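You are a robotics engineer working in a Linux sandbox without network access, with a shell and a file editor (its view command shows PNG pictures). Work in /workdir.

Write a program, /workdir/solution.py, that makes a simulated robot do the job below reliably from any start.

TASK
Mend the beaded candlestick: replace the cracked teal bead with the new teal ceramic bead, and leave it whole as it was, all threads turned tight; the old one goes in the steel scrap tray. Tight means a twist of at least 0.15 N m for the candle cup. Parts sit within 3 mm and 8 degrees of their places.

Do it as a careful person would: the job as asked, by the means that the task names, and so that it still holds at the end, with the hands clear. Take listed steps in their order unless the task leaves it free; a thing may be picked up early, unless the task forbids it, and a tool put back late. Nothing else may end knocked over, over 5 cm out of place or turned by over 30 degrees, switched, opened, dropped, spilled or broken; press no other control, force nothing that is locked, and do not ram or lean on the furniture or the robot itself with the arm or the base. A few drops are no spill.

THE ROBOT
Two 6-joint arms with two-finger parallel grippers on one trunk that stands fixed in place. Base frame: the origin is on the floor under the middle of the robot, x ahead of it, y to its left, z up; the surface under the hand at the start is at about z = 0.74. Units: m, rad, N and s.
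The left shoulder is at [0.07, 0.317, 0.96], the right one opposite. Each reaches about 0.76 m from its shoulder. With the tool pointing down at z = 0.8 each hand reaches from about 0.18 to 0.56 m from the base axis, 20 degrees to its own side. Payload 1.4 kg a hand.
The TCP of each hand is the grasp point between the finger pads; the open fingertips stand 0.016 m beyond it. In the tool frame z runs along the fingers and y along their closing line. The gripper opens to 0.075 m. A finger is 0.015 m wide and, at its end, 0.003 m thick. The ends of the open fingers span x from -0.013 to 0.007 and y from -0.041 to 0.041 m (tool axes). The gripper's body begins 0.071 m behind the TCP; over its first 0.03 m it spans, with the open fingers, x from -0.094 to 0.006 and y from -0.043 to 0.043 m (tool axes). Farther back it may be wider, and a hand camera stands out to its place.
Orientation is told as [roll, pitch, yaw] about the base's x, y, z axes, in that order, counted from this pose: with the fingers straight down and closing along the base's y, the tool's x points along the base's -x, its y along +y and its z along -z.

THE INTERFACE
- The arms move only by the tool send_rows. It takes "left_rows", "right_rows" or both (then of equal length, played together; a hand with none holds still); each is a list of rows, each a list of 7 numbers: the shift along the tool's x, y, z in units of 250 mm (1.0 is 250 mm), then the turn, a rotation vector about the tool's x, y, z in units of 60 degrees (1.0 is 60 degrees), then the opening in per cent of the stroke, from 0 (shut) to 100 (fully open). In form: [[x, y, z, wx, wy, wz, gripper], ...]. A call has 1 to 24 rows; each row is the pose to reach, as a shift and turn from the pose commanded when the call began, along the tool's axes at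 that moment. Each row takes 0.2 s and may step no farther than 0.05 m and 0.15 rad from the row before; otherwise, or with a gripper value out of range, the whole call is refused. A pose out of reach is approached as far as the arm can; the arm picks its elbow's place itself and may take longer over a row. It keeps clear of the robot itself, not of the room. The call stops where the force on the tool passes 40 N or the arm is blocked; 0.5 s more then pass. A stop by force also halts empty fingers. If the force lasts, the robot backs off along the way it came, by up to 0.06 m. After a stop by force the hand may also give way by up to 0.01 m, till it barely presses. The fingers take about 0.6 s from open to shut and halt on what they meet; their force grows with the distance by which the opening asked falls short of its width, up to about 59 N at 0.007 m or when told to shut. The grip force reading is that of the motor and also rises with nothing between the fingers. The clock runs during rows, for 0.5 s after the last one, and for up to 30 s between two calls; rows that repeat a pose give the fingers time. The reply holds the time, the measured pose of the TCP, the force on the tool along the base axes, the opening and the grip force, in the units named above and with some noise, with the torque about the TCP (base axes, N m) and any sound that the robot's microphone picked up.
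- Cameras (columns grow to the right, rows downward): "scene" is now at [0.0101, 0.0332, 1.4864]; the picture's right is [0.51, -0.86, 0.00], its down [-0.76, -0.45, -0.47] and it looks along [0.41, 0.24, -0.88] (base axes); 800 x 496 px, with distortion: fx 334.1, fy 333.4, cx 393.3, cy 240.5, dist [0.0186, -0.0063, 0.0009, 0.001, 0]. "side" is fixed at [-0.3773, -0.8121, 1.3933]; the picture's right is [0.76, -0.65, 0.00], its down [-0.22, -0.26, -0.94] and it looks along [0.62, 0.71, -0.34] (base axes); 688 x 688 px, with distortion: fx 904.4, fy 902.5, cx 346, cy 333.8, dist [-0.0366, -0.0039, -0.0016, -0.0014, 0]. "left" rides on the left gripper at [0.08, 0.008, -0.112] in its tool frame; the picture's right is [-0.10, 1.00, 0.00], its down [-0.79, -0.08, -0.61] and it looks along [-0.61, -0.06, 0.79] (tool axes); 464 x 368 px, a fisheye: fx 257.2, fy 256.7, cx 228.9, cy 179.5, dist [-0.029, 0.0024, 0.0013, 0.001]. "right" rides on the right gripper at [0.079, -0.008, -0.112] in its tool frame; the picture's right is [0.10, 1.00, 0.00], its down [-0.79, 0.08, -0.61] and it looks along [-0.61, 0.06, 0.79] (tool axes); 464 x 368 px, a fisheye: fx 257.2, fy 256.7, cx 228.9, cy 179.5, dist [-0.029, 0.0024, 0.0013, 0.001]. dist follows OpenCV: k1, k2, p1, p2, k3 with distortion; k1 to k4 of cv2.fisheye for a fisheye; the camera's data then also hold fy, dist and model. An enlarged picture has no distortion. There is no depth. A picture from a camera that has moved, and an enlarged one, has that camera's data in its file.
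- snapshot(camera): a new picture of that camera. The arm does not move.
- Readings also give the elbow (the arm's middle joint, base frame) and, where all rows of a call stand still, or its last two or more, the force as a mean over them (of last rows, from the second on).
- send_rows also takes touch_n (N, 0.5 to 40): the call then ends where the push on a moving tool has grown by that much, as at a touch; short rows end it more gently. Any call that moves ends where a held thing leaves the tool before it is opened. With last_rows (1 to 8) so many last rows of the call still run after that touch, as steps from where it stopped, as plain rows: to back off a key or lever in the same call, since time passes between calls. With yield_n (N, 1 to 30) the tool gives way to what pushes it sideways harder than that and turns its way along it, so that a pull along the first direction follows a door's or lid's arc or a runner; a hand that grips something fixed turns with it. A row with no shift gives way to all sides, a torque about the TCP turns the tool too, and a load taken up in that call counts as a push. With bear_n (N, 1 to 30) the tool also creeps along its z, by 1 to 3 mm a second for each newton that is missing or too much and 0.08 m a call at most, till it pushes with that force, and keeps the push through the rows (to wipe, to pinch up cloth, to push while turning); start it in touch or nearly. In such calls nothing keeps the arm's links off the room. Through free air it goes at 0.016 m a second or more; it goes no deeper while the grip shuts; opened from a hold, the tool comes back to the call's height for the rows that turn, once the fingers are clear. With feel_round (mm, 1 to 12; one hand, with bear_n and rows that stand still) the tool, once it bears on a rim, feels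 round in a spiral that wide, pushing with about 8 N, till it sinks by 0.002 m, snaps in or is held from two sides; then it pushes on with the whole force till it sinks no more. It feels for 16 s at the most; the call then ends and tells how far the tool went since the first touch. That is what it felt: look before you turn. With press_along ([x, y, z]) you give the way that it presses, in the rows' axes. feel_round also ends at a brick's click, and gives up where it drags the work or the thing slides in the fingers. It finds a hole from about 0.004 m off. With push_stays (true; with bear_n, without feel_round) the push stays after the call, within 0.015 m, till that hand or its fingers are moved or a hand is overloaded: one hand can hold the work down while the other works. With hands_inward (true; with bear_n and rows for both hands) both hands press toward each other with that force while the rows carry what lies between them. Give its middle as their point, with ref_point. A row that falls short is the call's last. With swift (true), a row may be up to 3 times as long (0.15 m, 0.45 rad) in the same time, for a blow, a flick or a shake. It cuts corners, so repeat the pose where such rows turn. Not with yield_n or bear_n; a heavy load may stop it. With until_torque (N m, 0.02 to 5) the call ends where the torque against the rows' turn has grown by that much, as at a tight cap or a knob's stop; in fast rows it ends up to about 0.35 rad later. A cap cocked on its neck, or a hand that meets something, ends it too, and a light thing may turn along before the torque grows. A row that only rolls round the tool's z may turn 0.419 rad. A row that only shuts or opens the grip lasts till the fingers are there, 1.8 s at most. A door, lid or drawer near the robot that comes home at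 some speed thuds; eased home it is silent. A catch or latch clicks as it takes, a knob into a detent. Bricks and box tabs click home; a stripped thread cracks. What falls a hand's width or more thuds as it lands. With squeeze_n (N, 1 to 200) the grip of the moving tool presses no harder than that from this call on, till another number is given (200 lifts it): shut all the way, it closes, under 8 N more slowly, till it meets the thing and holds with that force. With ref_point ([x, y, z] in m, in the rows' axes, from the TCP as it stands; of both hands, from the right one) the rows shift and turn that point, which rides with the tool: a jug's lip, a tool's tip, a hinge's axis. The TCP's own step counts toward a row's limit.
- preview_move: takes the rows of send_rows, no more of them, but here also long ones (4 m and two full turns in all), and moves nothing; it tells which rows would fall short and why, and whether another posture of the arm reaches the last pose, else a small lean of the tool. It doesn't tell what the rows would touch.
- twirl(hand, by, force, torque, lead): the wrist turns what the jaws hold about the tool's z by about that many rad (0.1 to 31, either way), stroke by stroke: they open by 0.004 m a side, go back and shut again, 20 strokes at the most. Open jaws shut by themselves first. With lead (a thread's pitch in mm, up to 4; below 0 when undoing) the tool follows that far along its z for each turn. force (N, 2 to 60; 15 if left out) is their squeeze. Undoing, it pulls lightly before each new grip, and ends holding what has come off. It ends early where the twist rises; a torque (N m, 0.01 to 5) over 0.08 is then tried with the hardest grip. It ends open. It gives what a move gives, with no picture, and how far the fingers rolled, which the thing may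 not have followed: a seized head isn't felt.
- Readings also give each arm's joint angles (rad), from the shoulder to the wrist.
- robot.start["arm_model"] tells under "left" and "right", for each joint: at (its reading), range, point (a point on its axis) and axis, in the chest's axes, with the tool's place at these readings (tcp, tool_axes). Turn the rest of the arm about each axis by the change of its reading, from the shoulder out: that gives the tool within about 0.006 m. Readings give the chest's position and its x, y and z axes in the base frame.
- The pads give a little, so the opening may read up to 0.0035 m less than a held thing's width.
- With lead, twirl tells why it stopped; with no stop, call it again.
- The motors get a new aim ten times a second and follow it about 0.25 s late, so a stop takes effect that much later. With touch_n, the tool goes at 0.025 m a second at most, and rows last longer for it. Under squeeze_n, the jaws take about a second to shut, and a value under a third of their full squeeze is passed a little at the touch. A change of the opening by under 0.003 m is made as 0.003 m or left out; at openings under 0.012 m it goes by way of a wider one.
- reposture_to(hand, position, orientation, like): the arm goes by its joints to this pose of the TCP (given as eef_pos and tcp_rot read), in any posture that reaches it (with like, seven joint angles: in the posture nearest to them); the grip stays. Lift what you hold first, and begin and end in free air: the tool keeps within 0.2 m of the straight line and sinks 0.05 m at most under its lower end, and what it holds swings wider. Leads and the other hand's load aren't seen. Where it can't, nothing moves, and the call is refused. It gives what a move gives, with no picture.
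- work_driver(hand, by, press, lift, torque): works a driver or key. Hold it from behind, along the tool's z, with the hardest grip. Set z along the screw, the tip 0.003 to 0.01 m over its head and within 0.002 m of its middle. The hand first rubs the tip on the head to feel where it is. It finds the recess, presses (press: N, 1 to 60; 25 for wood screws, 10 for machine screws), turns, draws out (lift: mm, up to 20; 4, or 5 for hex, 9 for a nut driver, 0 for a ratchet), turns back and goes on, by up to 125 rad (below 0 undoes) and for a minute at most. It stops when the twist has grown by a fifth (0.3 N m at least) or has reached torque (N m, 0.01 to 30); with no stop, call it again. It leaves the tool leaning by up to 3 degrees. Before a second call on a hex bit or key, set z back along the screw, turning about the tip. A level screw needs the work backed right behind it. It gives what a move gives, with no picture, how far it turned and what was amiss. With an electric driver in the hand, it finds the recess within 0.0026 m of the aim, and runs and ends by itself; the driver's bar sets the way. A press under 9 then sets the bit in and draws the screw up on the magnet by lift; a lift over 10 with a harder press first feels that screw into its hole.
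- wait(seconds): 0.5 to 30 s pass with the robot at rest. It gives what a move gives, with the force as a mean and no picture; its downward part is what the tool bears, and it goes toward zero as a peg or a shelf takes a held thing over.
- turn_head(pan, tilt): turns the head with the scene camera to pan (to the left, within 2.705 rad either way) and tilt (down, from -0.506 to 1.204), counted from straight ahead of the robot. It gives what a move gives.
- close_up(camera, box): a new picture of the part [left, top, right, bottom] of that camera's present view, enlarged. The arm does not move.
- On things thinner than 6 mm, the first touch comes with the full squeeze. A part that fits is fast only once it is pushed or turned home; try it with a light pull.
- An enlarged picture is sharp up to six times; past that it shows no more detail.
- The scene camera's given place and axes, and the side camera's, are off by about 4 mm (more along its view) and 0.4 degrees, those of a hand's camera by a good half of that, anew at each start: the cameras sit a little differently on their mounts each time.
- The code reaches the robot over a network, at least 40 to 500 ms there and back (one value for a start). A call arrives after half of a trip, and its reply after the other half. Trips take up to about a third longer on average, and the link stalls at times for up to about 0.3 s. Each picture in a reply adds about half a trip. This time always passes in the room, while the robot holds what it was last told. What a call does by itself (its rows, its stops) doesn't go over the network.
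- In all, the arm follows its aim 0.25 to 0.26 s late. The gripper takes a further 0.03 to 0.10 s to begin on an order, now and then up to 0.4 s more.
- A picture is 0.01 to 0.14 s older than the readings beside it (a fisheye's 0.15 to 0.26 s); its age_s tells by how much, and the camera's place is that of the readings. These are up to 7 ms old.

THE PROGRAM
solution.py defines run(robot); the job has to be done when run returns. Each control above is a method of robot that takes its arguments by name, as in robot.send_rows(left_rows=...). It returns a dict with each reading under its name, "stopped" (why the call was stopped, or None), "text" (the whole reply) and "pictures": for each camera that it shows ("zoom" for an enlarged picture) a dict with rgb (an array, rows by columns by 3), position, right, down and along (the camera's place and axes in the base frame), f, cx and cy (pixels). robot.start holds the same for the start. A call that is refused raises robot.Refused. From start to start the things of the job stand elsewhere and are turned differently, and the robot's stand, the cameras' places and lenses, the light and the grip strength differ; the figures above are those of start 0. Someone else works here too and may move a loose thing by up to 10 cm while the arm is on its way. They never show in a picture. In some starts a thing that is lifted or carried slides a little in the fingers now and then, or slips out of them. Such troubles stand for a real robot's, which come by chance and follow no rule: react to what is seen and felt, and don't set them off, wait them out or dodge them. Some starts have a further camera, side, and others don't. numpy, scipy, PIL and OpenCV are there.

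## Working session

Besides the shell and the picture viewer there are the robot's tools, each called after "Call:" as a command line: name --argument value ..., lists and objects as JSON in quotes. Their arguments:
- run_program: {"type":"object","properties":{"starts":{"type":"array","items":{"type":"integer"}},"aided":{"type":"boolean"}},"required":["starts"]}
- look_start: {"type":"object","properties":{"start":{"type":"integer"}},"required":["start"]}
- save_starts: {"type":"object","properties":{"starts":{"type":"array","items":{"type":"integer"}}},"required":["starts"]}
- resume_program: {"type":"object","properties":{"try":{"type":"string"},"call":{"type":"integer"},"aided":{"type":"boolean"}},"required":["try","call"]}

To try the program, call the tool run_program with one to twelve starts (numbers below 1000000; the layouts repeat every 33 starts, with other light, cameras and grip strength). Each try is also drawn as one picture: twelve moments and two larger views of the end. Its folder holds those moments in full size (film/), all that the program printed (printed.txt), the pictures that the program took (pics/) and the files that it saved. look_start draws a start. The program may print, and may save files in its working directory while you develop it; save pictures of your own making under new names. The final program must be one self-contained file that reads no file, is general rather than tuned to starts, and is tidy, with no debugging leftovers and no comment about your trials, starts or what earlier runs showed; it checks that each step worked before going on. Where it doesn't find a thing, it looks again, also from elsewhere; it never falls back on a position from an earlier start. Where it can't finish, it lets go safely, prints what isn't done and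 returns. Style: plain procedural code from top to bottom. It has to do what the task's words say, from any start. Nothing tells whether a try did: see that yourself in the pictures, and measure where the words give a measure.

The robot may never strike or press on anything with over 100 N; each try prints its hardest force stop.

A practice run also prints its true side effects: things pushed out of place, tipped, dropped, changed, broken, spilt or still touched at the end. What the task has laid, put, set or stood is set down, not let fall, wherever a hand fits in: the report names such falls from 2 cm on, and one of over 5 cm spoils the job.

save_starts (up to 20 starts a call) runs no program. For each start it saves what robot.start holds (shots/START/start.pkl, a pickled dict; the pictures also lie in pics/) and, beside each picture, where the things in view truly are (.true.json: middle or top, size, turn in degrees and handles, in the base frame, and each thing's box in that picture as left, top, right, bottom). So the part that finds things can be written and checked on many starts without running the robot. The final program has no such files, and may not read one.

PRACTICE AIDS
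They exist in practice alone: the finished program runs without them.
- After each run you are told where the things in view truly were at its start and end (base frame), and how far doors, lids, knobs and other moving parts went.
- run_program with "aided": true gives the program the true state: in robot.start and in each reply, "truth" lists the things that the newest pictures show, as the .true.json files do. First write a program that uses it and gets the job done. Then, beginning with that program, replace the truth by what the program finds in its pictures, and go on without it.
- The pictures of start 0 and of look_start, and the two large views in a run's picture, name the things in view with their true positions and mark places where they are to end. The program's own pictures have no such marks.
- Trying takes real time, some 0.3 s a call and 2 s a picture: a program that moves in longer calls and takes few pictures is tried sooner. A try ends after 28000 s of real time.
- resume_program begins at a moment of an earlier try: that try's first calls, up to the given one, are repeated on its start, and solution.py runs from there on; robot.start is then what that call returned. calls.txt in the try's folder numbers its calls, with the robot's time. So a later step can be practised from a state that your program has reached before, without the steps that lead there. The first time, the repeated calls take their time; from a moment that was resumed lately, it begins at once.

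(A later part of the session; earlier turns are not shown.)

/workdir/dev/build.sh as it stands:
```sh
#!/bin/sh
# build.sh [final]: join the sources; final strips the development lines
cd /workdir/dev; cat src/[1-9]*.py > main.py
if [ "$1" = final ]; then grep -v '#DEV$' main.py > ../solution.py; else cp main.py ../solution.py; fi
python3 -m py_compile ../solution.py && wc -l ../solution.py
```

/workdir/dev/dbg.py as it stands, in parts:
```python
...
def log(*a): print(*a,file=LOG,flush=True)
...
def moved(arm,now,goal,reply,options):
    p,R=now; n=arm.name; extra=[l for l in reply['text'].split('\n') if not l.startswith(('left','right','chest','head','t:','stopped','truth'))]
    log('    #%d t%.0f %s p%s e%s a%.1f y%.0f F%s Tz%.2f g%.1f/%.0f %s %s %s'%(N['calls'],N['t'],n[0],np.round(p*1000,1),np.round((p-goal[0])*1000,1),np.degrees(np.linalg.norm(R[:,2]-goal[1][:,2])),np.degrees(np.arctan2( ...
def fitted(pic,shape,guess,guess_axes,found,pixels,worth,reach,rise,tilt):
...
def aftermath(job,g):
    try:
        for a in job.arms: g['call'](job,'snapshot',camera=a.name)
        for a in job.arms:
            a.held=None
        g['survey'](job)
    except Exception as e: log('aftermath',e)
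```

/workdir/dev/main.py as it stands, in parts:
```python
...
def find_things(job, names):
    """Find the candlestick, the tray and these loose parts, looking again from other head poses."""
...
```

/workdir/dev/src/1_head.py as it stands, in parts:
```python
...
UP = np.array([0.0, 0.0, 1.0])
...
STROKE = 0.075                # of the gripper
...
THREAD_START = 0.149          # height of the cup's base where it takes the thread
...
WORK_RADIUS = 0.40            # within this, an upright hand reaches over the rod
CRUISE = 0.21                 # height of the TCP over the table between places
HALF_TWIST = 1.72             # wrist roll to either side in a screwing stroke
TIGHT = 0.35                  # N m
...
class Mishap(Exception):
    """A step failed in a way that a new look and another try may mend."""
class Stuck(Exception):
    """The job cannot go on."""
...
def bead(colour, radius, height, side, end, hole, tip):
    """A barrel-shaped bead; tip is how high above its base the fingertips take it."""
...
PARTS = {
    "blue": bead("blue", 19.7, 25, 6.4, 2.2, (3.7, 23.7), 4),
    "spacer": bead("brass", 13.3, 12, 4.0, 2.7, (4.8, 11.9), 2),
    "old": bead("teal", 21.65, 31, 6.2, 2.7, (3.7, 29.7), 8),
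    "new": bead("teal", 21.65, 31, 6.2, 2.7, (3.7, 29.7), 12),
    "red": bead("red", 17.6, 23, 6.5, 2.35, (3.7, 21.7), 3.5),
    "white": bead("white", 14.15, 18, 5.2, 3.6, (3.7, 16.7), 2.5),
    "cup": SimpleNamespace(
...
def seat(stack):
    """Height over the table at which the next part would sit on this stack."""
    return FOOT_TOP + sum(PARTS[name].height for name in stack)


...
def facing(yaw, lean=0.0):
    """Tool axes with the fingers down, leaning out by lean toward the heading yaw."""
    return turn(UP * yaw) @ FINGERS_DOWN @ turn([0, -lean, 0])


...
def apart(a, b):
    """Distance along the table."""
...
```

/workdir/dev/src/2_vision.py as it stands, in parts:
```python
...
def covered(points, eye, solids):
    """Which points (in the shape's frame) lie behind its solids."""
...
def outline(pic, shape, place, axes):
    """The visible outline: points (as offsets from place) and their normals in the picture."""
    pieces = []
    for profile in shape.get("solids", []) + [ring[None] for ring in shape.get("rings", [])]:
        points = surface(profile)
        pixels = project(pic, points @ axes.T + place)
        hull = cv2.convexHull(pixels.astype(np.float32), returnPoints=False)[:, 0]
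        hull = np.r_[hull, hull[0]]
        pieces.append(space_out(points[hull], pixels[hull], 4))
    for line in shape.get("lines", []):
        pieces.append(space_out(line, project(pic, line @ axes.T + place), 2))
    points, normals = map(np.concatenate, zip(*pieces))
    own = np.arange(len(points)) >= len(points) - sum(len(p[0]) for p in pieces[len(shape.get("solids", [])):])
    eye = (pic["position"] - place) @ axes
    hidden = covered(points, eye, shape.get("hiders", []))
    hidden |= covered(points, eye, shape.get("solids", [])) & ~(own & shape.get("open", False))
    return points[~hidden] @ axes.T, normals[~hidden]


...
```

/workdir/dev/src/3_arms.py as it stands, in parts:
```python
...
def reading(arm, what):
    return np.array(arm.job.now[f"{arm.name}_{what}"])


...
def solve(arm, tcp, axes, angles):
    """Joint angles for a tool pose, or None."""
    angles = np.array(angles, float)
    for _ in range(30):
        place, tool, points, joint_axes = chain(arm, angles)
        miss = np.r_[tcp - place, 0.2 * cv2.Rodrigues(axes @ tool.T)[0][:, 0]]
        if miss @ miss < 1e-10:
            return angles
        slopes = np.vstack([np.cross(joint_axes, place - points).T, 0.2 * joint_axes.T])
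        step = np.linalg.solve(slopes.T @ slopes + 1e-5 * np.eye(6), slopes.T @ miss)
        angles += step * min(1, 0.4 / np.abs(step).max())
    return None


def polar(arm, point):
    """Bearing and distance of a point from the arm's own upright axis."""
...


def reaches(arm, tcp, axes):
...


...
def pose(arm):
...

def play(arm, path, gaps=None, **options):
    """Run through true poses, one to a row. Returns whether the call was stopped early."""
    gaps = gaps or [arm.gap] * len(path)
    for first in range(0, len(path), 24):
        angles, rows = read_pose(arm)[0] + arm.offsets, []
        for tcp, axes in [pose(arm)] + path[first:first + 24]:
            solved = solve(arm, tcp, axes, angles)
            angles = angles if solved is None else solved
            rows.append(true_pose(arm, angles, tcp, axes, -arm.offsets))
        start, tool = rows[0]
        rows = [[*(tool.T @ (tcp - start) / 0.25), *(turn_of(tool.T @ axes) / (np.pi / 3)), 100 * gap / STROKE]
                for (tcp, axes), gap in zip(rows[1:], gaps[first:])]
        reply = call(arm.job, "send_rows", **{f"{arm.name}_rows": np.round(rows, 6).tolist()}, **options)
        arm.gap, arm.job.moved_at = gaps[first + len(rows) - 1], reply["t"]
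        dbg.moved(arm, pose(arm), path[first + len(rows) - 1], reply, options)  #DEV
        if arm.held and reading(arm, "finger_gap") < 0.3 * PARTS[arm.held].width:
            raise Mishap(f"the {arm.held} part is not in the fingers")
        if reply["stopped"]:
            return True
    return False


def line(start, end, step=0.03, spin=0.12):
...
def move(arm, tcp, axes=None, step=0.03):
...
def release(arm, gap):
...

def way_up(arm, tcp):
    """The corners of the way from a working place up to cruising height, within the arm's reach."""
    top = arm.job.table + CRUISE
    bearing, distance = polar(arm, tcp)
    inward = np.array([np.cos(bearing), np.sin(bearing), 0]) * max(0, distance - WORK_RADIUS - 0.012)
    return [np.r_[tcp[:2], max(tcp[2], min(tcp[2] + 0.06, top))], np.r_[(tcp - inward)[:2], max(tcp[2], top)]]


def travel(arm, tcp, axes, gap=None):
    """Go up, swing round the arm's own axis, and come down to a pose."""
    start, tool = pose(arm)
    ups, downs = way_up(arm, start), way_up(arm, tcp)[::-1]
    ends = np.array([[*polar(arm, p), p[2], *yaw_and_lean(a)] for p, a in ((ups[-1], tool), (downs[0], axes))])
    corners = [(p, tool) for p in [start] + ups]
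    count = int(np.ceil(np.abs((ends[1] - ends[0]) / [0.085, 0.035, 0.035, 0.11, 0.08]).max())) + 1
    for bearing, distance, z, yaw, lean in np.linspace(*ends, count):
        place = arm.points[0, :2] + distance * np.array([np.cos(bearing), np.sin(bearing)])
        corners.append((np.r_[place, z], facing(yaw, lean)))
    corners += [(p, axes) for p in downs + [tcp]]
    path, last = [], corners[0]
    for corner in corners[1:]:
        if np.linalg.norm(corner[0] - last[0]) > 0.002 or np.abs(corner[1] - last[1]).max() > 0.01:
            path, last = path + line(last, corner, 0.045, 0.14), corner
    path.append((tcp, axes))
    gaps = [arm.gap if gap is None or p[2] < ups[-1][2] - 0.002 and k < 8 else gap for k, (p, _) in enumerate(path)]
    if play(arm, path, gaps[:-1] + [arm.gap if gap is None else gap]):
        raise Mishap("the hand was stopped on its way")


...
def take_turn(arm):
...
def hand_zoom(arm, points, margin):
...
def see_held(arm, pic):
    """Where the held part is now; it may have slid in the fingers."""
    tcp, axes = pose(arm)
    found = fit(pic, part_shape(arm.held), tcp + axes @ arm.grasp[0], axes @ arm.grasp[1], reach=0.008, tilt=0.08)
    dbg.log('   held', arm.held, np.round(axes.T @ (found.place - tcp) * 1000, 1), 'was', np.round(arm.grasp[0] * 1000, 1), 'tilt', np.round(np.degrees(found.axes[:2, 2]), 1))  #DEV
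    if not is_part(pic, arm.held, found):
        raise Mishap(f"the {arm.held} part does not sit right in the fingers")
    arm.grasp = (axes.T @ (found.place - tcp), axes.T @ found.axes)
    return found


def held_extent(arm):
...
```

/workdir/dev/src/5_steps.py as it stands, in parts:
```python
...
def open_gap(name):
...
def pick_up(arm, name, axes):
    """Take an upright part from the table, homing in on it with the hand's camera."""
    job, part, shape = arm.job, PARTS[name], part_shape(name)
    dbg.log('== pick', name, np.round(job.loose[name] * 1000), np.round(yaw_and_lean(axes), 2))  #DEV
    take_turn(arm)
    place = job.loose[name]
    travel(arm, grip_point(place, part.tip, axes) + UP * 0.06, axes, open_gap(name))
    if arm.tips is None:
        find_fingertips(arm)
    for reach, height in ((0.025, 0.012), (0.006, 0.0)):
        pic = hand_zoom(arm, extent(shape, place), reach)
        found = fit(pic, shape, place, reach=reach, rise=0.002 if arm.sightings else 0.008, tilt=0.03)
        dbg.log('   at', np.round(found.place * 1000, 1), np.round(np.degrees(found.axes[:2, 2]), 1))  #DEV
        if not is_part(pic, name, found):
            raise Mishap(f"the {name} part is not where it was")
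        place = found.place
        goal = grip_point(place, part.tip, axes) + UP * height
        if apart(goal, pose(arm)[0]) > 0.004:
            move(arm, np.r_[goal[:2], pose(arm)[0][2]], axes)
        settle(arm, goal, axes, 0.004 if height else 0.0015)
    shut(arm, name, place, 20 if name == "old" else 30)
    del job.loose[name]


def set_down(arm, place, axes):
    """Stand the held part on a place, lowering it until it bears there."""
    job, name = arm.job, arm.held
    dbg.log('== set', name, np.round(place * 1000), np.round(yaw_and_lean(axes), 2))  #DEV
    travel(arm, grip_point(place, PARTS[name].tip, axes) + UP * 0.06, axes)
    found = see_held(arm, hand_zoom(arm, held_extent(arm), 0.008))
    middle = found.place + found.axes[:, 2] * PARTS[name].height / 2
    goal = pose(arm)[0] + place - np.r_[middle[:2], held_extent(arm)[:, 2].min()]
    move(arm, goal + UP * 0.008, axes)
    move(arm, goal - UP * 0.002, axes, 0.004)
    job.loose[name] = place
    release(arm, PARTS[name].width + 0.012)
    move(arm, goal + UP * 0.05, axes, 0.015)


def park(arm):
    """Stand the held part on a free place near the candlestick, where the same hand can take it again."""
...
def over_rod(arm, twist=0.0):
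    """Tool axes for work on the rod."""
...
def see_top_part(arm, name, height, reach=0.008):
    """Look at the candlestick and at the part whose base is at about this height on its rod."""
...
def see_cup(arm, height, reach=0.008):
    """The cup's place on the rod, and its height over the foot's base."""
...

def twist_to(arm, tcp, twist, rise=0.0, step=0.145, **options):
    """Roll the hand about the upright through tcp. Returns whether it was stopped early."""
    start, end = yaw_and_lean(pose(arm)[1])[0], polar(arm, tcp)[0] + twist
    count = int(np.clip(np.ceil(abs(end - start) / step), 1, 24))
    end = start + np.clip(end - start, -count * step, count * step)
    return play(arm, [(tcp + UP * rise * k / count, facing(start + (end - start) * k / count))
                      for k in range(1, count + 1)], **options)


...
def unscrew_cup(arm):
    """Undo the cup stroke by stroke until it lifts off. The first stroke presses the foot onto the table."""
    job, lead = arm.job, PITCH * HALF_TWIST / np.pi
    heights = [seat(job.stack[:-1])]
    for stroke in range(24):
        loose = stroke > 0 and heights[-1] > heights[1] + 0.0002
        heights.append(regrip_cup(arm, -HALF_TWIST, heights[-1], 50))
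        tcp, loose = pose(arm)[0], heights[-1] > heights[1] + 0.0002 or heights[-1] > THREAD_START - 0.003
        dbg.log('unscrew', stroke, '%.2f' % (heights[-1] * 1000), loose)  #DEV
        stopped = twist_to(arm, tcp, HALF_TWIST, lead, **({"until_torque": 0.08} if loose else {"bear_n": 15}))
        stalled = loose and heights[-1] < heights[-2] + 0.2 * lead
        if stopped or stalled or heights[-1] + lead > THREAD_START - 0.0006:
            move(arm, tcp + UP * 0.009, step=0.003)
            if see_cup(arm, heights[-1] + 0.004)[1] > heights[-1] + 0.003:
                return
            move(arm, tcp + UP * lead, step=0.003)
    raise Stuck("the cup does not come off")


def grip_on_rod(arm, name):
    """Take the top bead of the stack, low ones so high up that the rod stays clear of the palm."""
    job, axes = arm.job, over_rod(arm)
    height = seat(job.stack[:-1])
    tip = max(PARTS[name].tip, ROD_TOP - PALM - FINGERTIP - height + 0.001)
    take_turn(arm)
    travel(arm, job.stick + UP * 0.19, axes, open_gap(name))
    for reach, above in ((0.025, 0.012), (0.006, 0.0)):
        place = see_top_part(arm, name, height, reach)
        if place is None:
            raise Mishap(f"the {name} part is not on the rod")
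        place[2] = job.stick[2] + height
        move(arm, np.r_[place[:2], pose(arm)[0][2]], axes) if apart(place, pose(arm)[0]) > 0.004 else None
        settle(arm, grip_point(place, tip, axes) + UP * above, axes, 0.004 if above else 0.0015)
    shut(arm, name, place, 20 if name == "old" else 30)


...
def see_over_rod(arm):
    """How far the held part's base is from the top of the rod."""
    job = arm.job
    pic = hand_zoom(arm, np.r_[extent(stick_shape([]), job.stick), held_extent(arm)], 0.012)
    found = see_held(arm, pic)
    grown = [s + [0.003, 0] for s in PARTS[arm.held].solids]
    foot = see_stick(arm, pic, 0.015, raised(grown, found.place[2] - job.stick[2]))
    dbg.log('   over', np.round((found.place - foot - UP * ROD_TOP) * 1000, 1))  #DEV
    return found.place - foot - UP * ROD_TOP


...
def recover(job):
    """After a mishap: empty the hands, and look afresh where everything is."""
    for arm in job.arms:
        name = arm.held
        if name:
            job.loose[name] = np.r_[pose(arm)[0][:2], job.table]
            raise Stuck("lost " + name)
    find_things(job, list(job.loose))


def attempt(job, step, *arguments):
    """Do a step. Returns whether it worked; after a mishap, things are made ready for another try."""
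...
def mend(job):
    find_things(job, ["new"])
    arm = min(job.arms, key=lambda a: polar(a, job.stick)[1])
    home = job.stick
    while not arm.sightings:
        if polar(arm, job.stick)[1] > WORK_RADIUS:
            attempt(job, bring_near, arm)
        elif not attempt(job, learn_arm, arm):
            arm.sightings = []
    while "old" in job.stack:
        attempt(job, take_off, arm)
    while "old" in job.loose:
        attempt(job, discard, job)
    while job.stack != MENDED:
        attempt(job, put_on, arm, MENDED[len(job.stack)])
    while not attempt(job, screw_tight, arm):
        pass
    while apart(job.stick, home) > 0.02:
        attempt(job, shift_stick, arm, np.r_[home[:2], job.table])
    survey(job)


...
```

```bash
cd /workdir; cp -r dev/src dev/src_v1; python3 - <<'EOF'
import re
def sub(f, a, b, n=1):
    p='/workdir/dev/src/'+f; s=open(p).read()
    assert s.count(a)>=1, (f,a)
    assert n is None or s.count(a)==n, (f,a,s.count(a))
    open(p,'w').write(s.replace(a,b))
sub('1_head.py','HALF_TWIST = 1.72 ','HALF_TWIST = 1.8  ')
sub('1_head.py','bead("brass", 13.3, 12,','bead("brass", 13.4, 12,')
sub('1_head.py','bead("white", 14.15, 18,','bead("white", 14.08, 18,')
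sub('1_head.py','21.65, 31','21.6, 31',2)
sub('2_vision.py','''    own = np.arange(len(points)) >= len(points) - sum(len(p[0]) for p in pieces[len(shape.get("solids", [])):])
    eye = (pic["position"] - place) @ axes
    hidden = covered(points, eye, shape.get("hiders", []))
    hidden |= covered(points, eye, shape.get("solids", [])) & ~(own & shape.get("open", False))
''','''    hidden = covered(points, (pic["position"] - place) @ axes, shape.get("solids", []) + shape.get("hiders", []))
''')
sub('3_arms.py','''        if reply["stopped"]:
            return True
''','''        if reply["stopped"]:
            return True
        if np.linalg.norm(pose(arm)[0] - path[first + len(rows) - 1][0]) > 0.025:
            raise Mishap("the hand fell short of its aim")
''')
sub('3_arms.py','''def way_up(arm, tcp):
    """The corners of the way from a working place up to cruising height, within the arm's reach."""
    top = arm.job.table + CRUISE
    bearing, distance = polar(arm, tcp)
    inward = np.array([np.cos(bearing), np.sin(bearing), 0]) * max(0, distance - WORK_RADIUS - 0.012)
    return [np.r_[tcp[:2], max(tcp[2], min(tcp[2] + 0.06, top))], np.r_[(tcp - inward)[:2], max(tcp[2], top)]]
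''','''def way_up(arm, tcp):
    """The two corners of the way from a working place up to cruising height: straight up, then inward."""
    top = max(tcp[2], arm.job.table + CRUISE)
    bearing, distance = polar(arm, tcp)
    inward = np.array([np.cos(bearing), np.sin(bearing), 0]) * max(0, distance - WORK_RADIUS - 0.005)
    return [np.r_[tcp[:2], min(tcp[2] + HOVER, top)], np.r_[(tcp - inward)[:2], top]]
''')
sub('3_arms.py','''    ups, downs = way_up(arm, start), way_up(arm, tcp)[::-1]
''','''    ups, downs = way_up(arm, start), way_up(arm, tcp)[::-1]
    ups[0] = ups[0] if reaches(arm, ups[0], tool) else start
    downs[1] = downs[1] if reaches(arm, downs[1], axes) else tcp
''')
sub('1_head.py','HALF_TWIST =','HOVER = 0.06                  # of the hand over the place where it grips\nHALF_TWIST =')
sub('5_steps.py','UP * 0.06,','UP * HOVER,',2)
sub('5_steps.py','''    found = see_held(arm, hand_zoom(arm, held_extent(arm), 0.008))
    middle = found.place + found.axes[:, 2] * PARTS[name].height / 2
    goal = pose(arm)[0] + place - np.r_[middle[:2], held_extent(arm)[:, 2].min()]
    move(arm, goal + UP * 0.008, axes)
    move(arm, goal - UP * 0.002, axes, 0.004)
''','''    see_held(arm, hand_zoom(arm, held_extent(arm), 0.008))
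    points = held_extent(arm)
    goal = pose(arm)[0] + place - np.r_[points.mean(0)[:2], points[:, 2].min()]
    move(arm, goal + UP * 0.008, axes)
    move(arm, goal - UP * 0.001, axes, 0.004)
''')
sub('3_arms.py','''    """Where the held part is now; it may have slid in the fingers."""''','''    """Find where the held part is now, as it may have slid in the fingers. Returns None if it is not seen."""''')
sub('3_arms.py','''        raise Mishap(f"the {arm.held} part does not sit right in the fingers")
''','''        return None
''')
sub('5_steps.py','''    found = see_held(arm, pic)
''','''    found = see_held(arm, pic)
    if found is None or found.axes[2, 2] < np.cos(0.1):
        raise Mishap(f"the {arm.held} part does not sit straight in the fingers")
''')
sub('5_steps.py','''def twist_to(arm, tcp, twist, rise=0.0, step=0.145, **options):''','''def twist_to(arm, tcp, twist, rise=0.0, step=0.2, **options):''')
sub('5_steps.py','''    return play(arm, [(tcp + UP * rise * k / count, facing(start + (end - start) * k / count))
                      for k in range(1, count + 1)], **options)
''','''    stopped = play(arm, [(tcp + UP * rise * k / count, facing(start + (end - start) * k / count))
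                         for k in range(1, count + 1)], **options)
    if "bear_n" in options and not stopped:
        play(arm, [pose(arm)] * 5, bear_n=1)
    return stopped
''')
sub('5_steps.py','''        loose = stroke > 0 and heights[-1] > heights[1] + 0.0002
        heights.append''','''        heights.append''')
sub('5_steps.py','''        if stopped or stalled or heights[-1] + lead > THREAD_START - 0.0006:
            move(arm, tcp + UP * 0.009, step=0.003)
            if see_cup(arm, heights[-1] + 0.004)[1] > heights[-1] + 0.003:
                return
            move(arm, tcp + UP * lead, step=0.003)
    raise Stuck("the cup does not come off")
''','''        if (stopped or stalled or heights[-1] + lead > THREAD_START - 0.0001) and lifts_off(arm, heights[-1] + lead):
            return
    raise Stuck("the cup does not come off")


def lifts_off(arm, height):
    """Try the cup with a light pull. If the foot would come along, set it back."""
    start = pose(arm)[0]
    move(arm, start + UP * 0.008, step=0.003)
    if pose(arm)[0][2] > start[2] + 0.004:
        place = see_top_part(arm, "cup", height + 0.006)
        if place is not None and place[2] - arm.job.stick[2] > height + 0.003:
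            return True
    move(arm, pose(arm)[0] - UP * 0.008, step=0.003)
    return False
''')
sub('5_steps.py','''        move(arm, np.r_[place[:2], pose(arm)[0][2]], axes) if apart(place, pose(arm)[0]) > 0.004 else None
''','''        if apart(place, pose(arm)[0]) > 0.004:
            move(arm, np.r_[place[:2], pose(arm)[0][2]], axes)
''')
sub('5_steps.py','''    for arm in job.arms:
        name = arm.held
        if name:
            job.loose[name] = np.r_[pose(arm)[0][:2], job.table]
            raise Stuck("lost " + name)
    find_things(job, list(job.loose))
''','''    lost = None
    for arm in job.arms:
        name = arm.held
        if name == "cup" and name in job.stack:
            release(arm, STROKE)
        elif name and not holds(arm):
            lost, job.loose[name] = name, np.r_[pose(arm)[0][:2], job.table]
            release(arm, open_gap(name))
        if apart(pose(arm)[0], job.stick) < 0.03:
            move(arm, np.r_[pose(arm)[0][:2], job.table + CRUISE], step=0.012)
        if arm.held:
            park(arm)
    if lost and apart(job.loose[lost], job.stick) < 0.03 and is_on_top(job.worker, lost):
        job.stack.append(lost)
        del job.loose[lost]
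    find_things(job, list(job.loose))


def is_on_top(arm, name):
    """Whether this part sits on the rod, next above the known stack."""
    job = arm.job
    height = THREAD_START if name == "cup" else seat(job.stack)
    take_turn(arm)
    travel(arm, job.stick + UP * CRUISE, over_rod(arm), STROKE)
    place = see_top_part(arm, name, height, 0.025)
    return place is not None and abs(place[2] - job.stick[2] - height) < 0.004
''')
sub('5_steps.py','''    arm = min(job.arms, key=lambda a: polar(a, job.stick)[1])
''','''    arm = job.worker = min(job.arms, key=lambda a: polar(a, job.stick)[1])
''')
sub('5_steps.py','''    while not attempt(job, screw_tight, arm):
        pass
''','''    while not attempt(job, screw_tight, arm):
        pass
    dbg.measure_twist(job, arm, globals())  #DEV
''')
sub('3_arms.py','''        if arm.held and reading(arm, "finger_gap") < 0.3 * PARTS[arm.held].width:
''','''        if arm.held and not holds(arm):
''')
sub('3_arms.py','''def play(arm, path''','''def holds(arm):
    return reading(arm, "finger_gap") > 0.3 * PARTS[arm.held].width


def play(arm, path''')
EOF
python3 - <<'EOF'
p='/workdir/dev/dbg.py'; s=open(p).read()
s=s.replace("(reply['stopped'] or '')[:150],extra or ''))","(reply['stopped'] or '')[:300],extra or ''))\n    if np.linalg.norm(p-goal[0])>0.015: log(reply['text'][:700])")
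s=s.replace("""        for a in job.arms:
            a.held=None
        g['survey'](job)""","""        if not any(a.held for a in job.arms): g['survey'](job)""")
s+='''
MEASURE=True
def measure_twist(job,arm,g):
    if not MEASURE: return
    h=g['regrip_cup'](arm,-0.3,0.143,50); tcp=g['pose'](arm)[0]; T=[]
    g['play'](arm,[g['pose'](arm)]*8,bear_n=18)
    for k in range(14):
        p,R=g['pose'](arm); y=g['yaw_and_lean'](R)[0]
        r=g['call'](job,'send_rows',**{arm.name+'_rows':[[0,0,0,0,0,-0.07,0]]*3}); T.append((round(np.degrees(g['yaw_and_lean'](g['pose'](arm)[1])[0]),1),r[arm.name+'_wrist_torque'][2],r[arm.name+'_wrist_force'][2]))
    log('UNDO',' '.join('%.0f:%.2f(%.0f)'%t for t in T))
    g['play'](arm,[g['pose'](arm)]*5,bear_n=1)
    g['release'](arm,0.047); g['move'](arm,job.stick+g['UP']*0.21)
    g['screw_tight'](arm)
'''
open(p,'w').write(s)
EOF
dev/build.sh
```

```text
1331 ../solution.py
```

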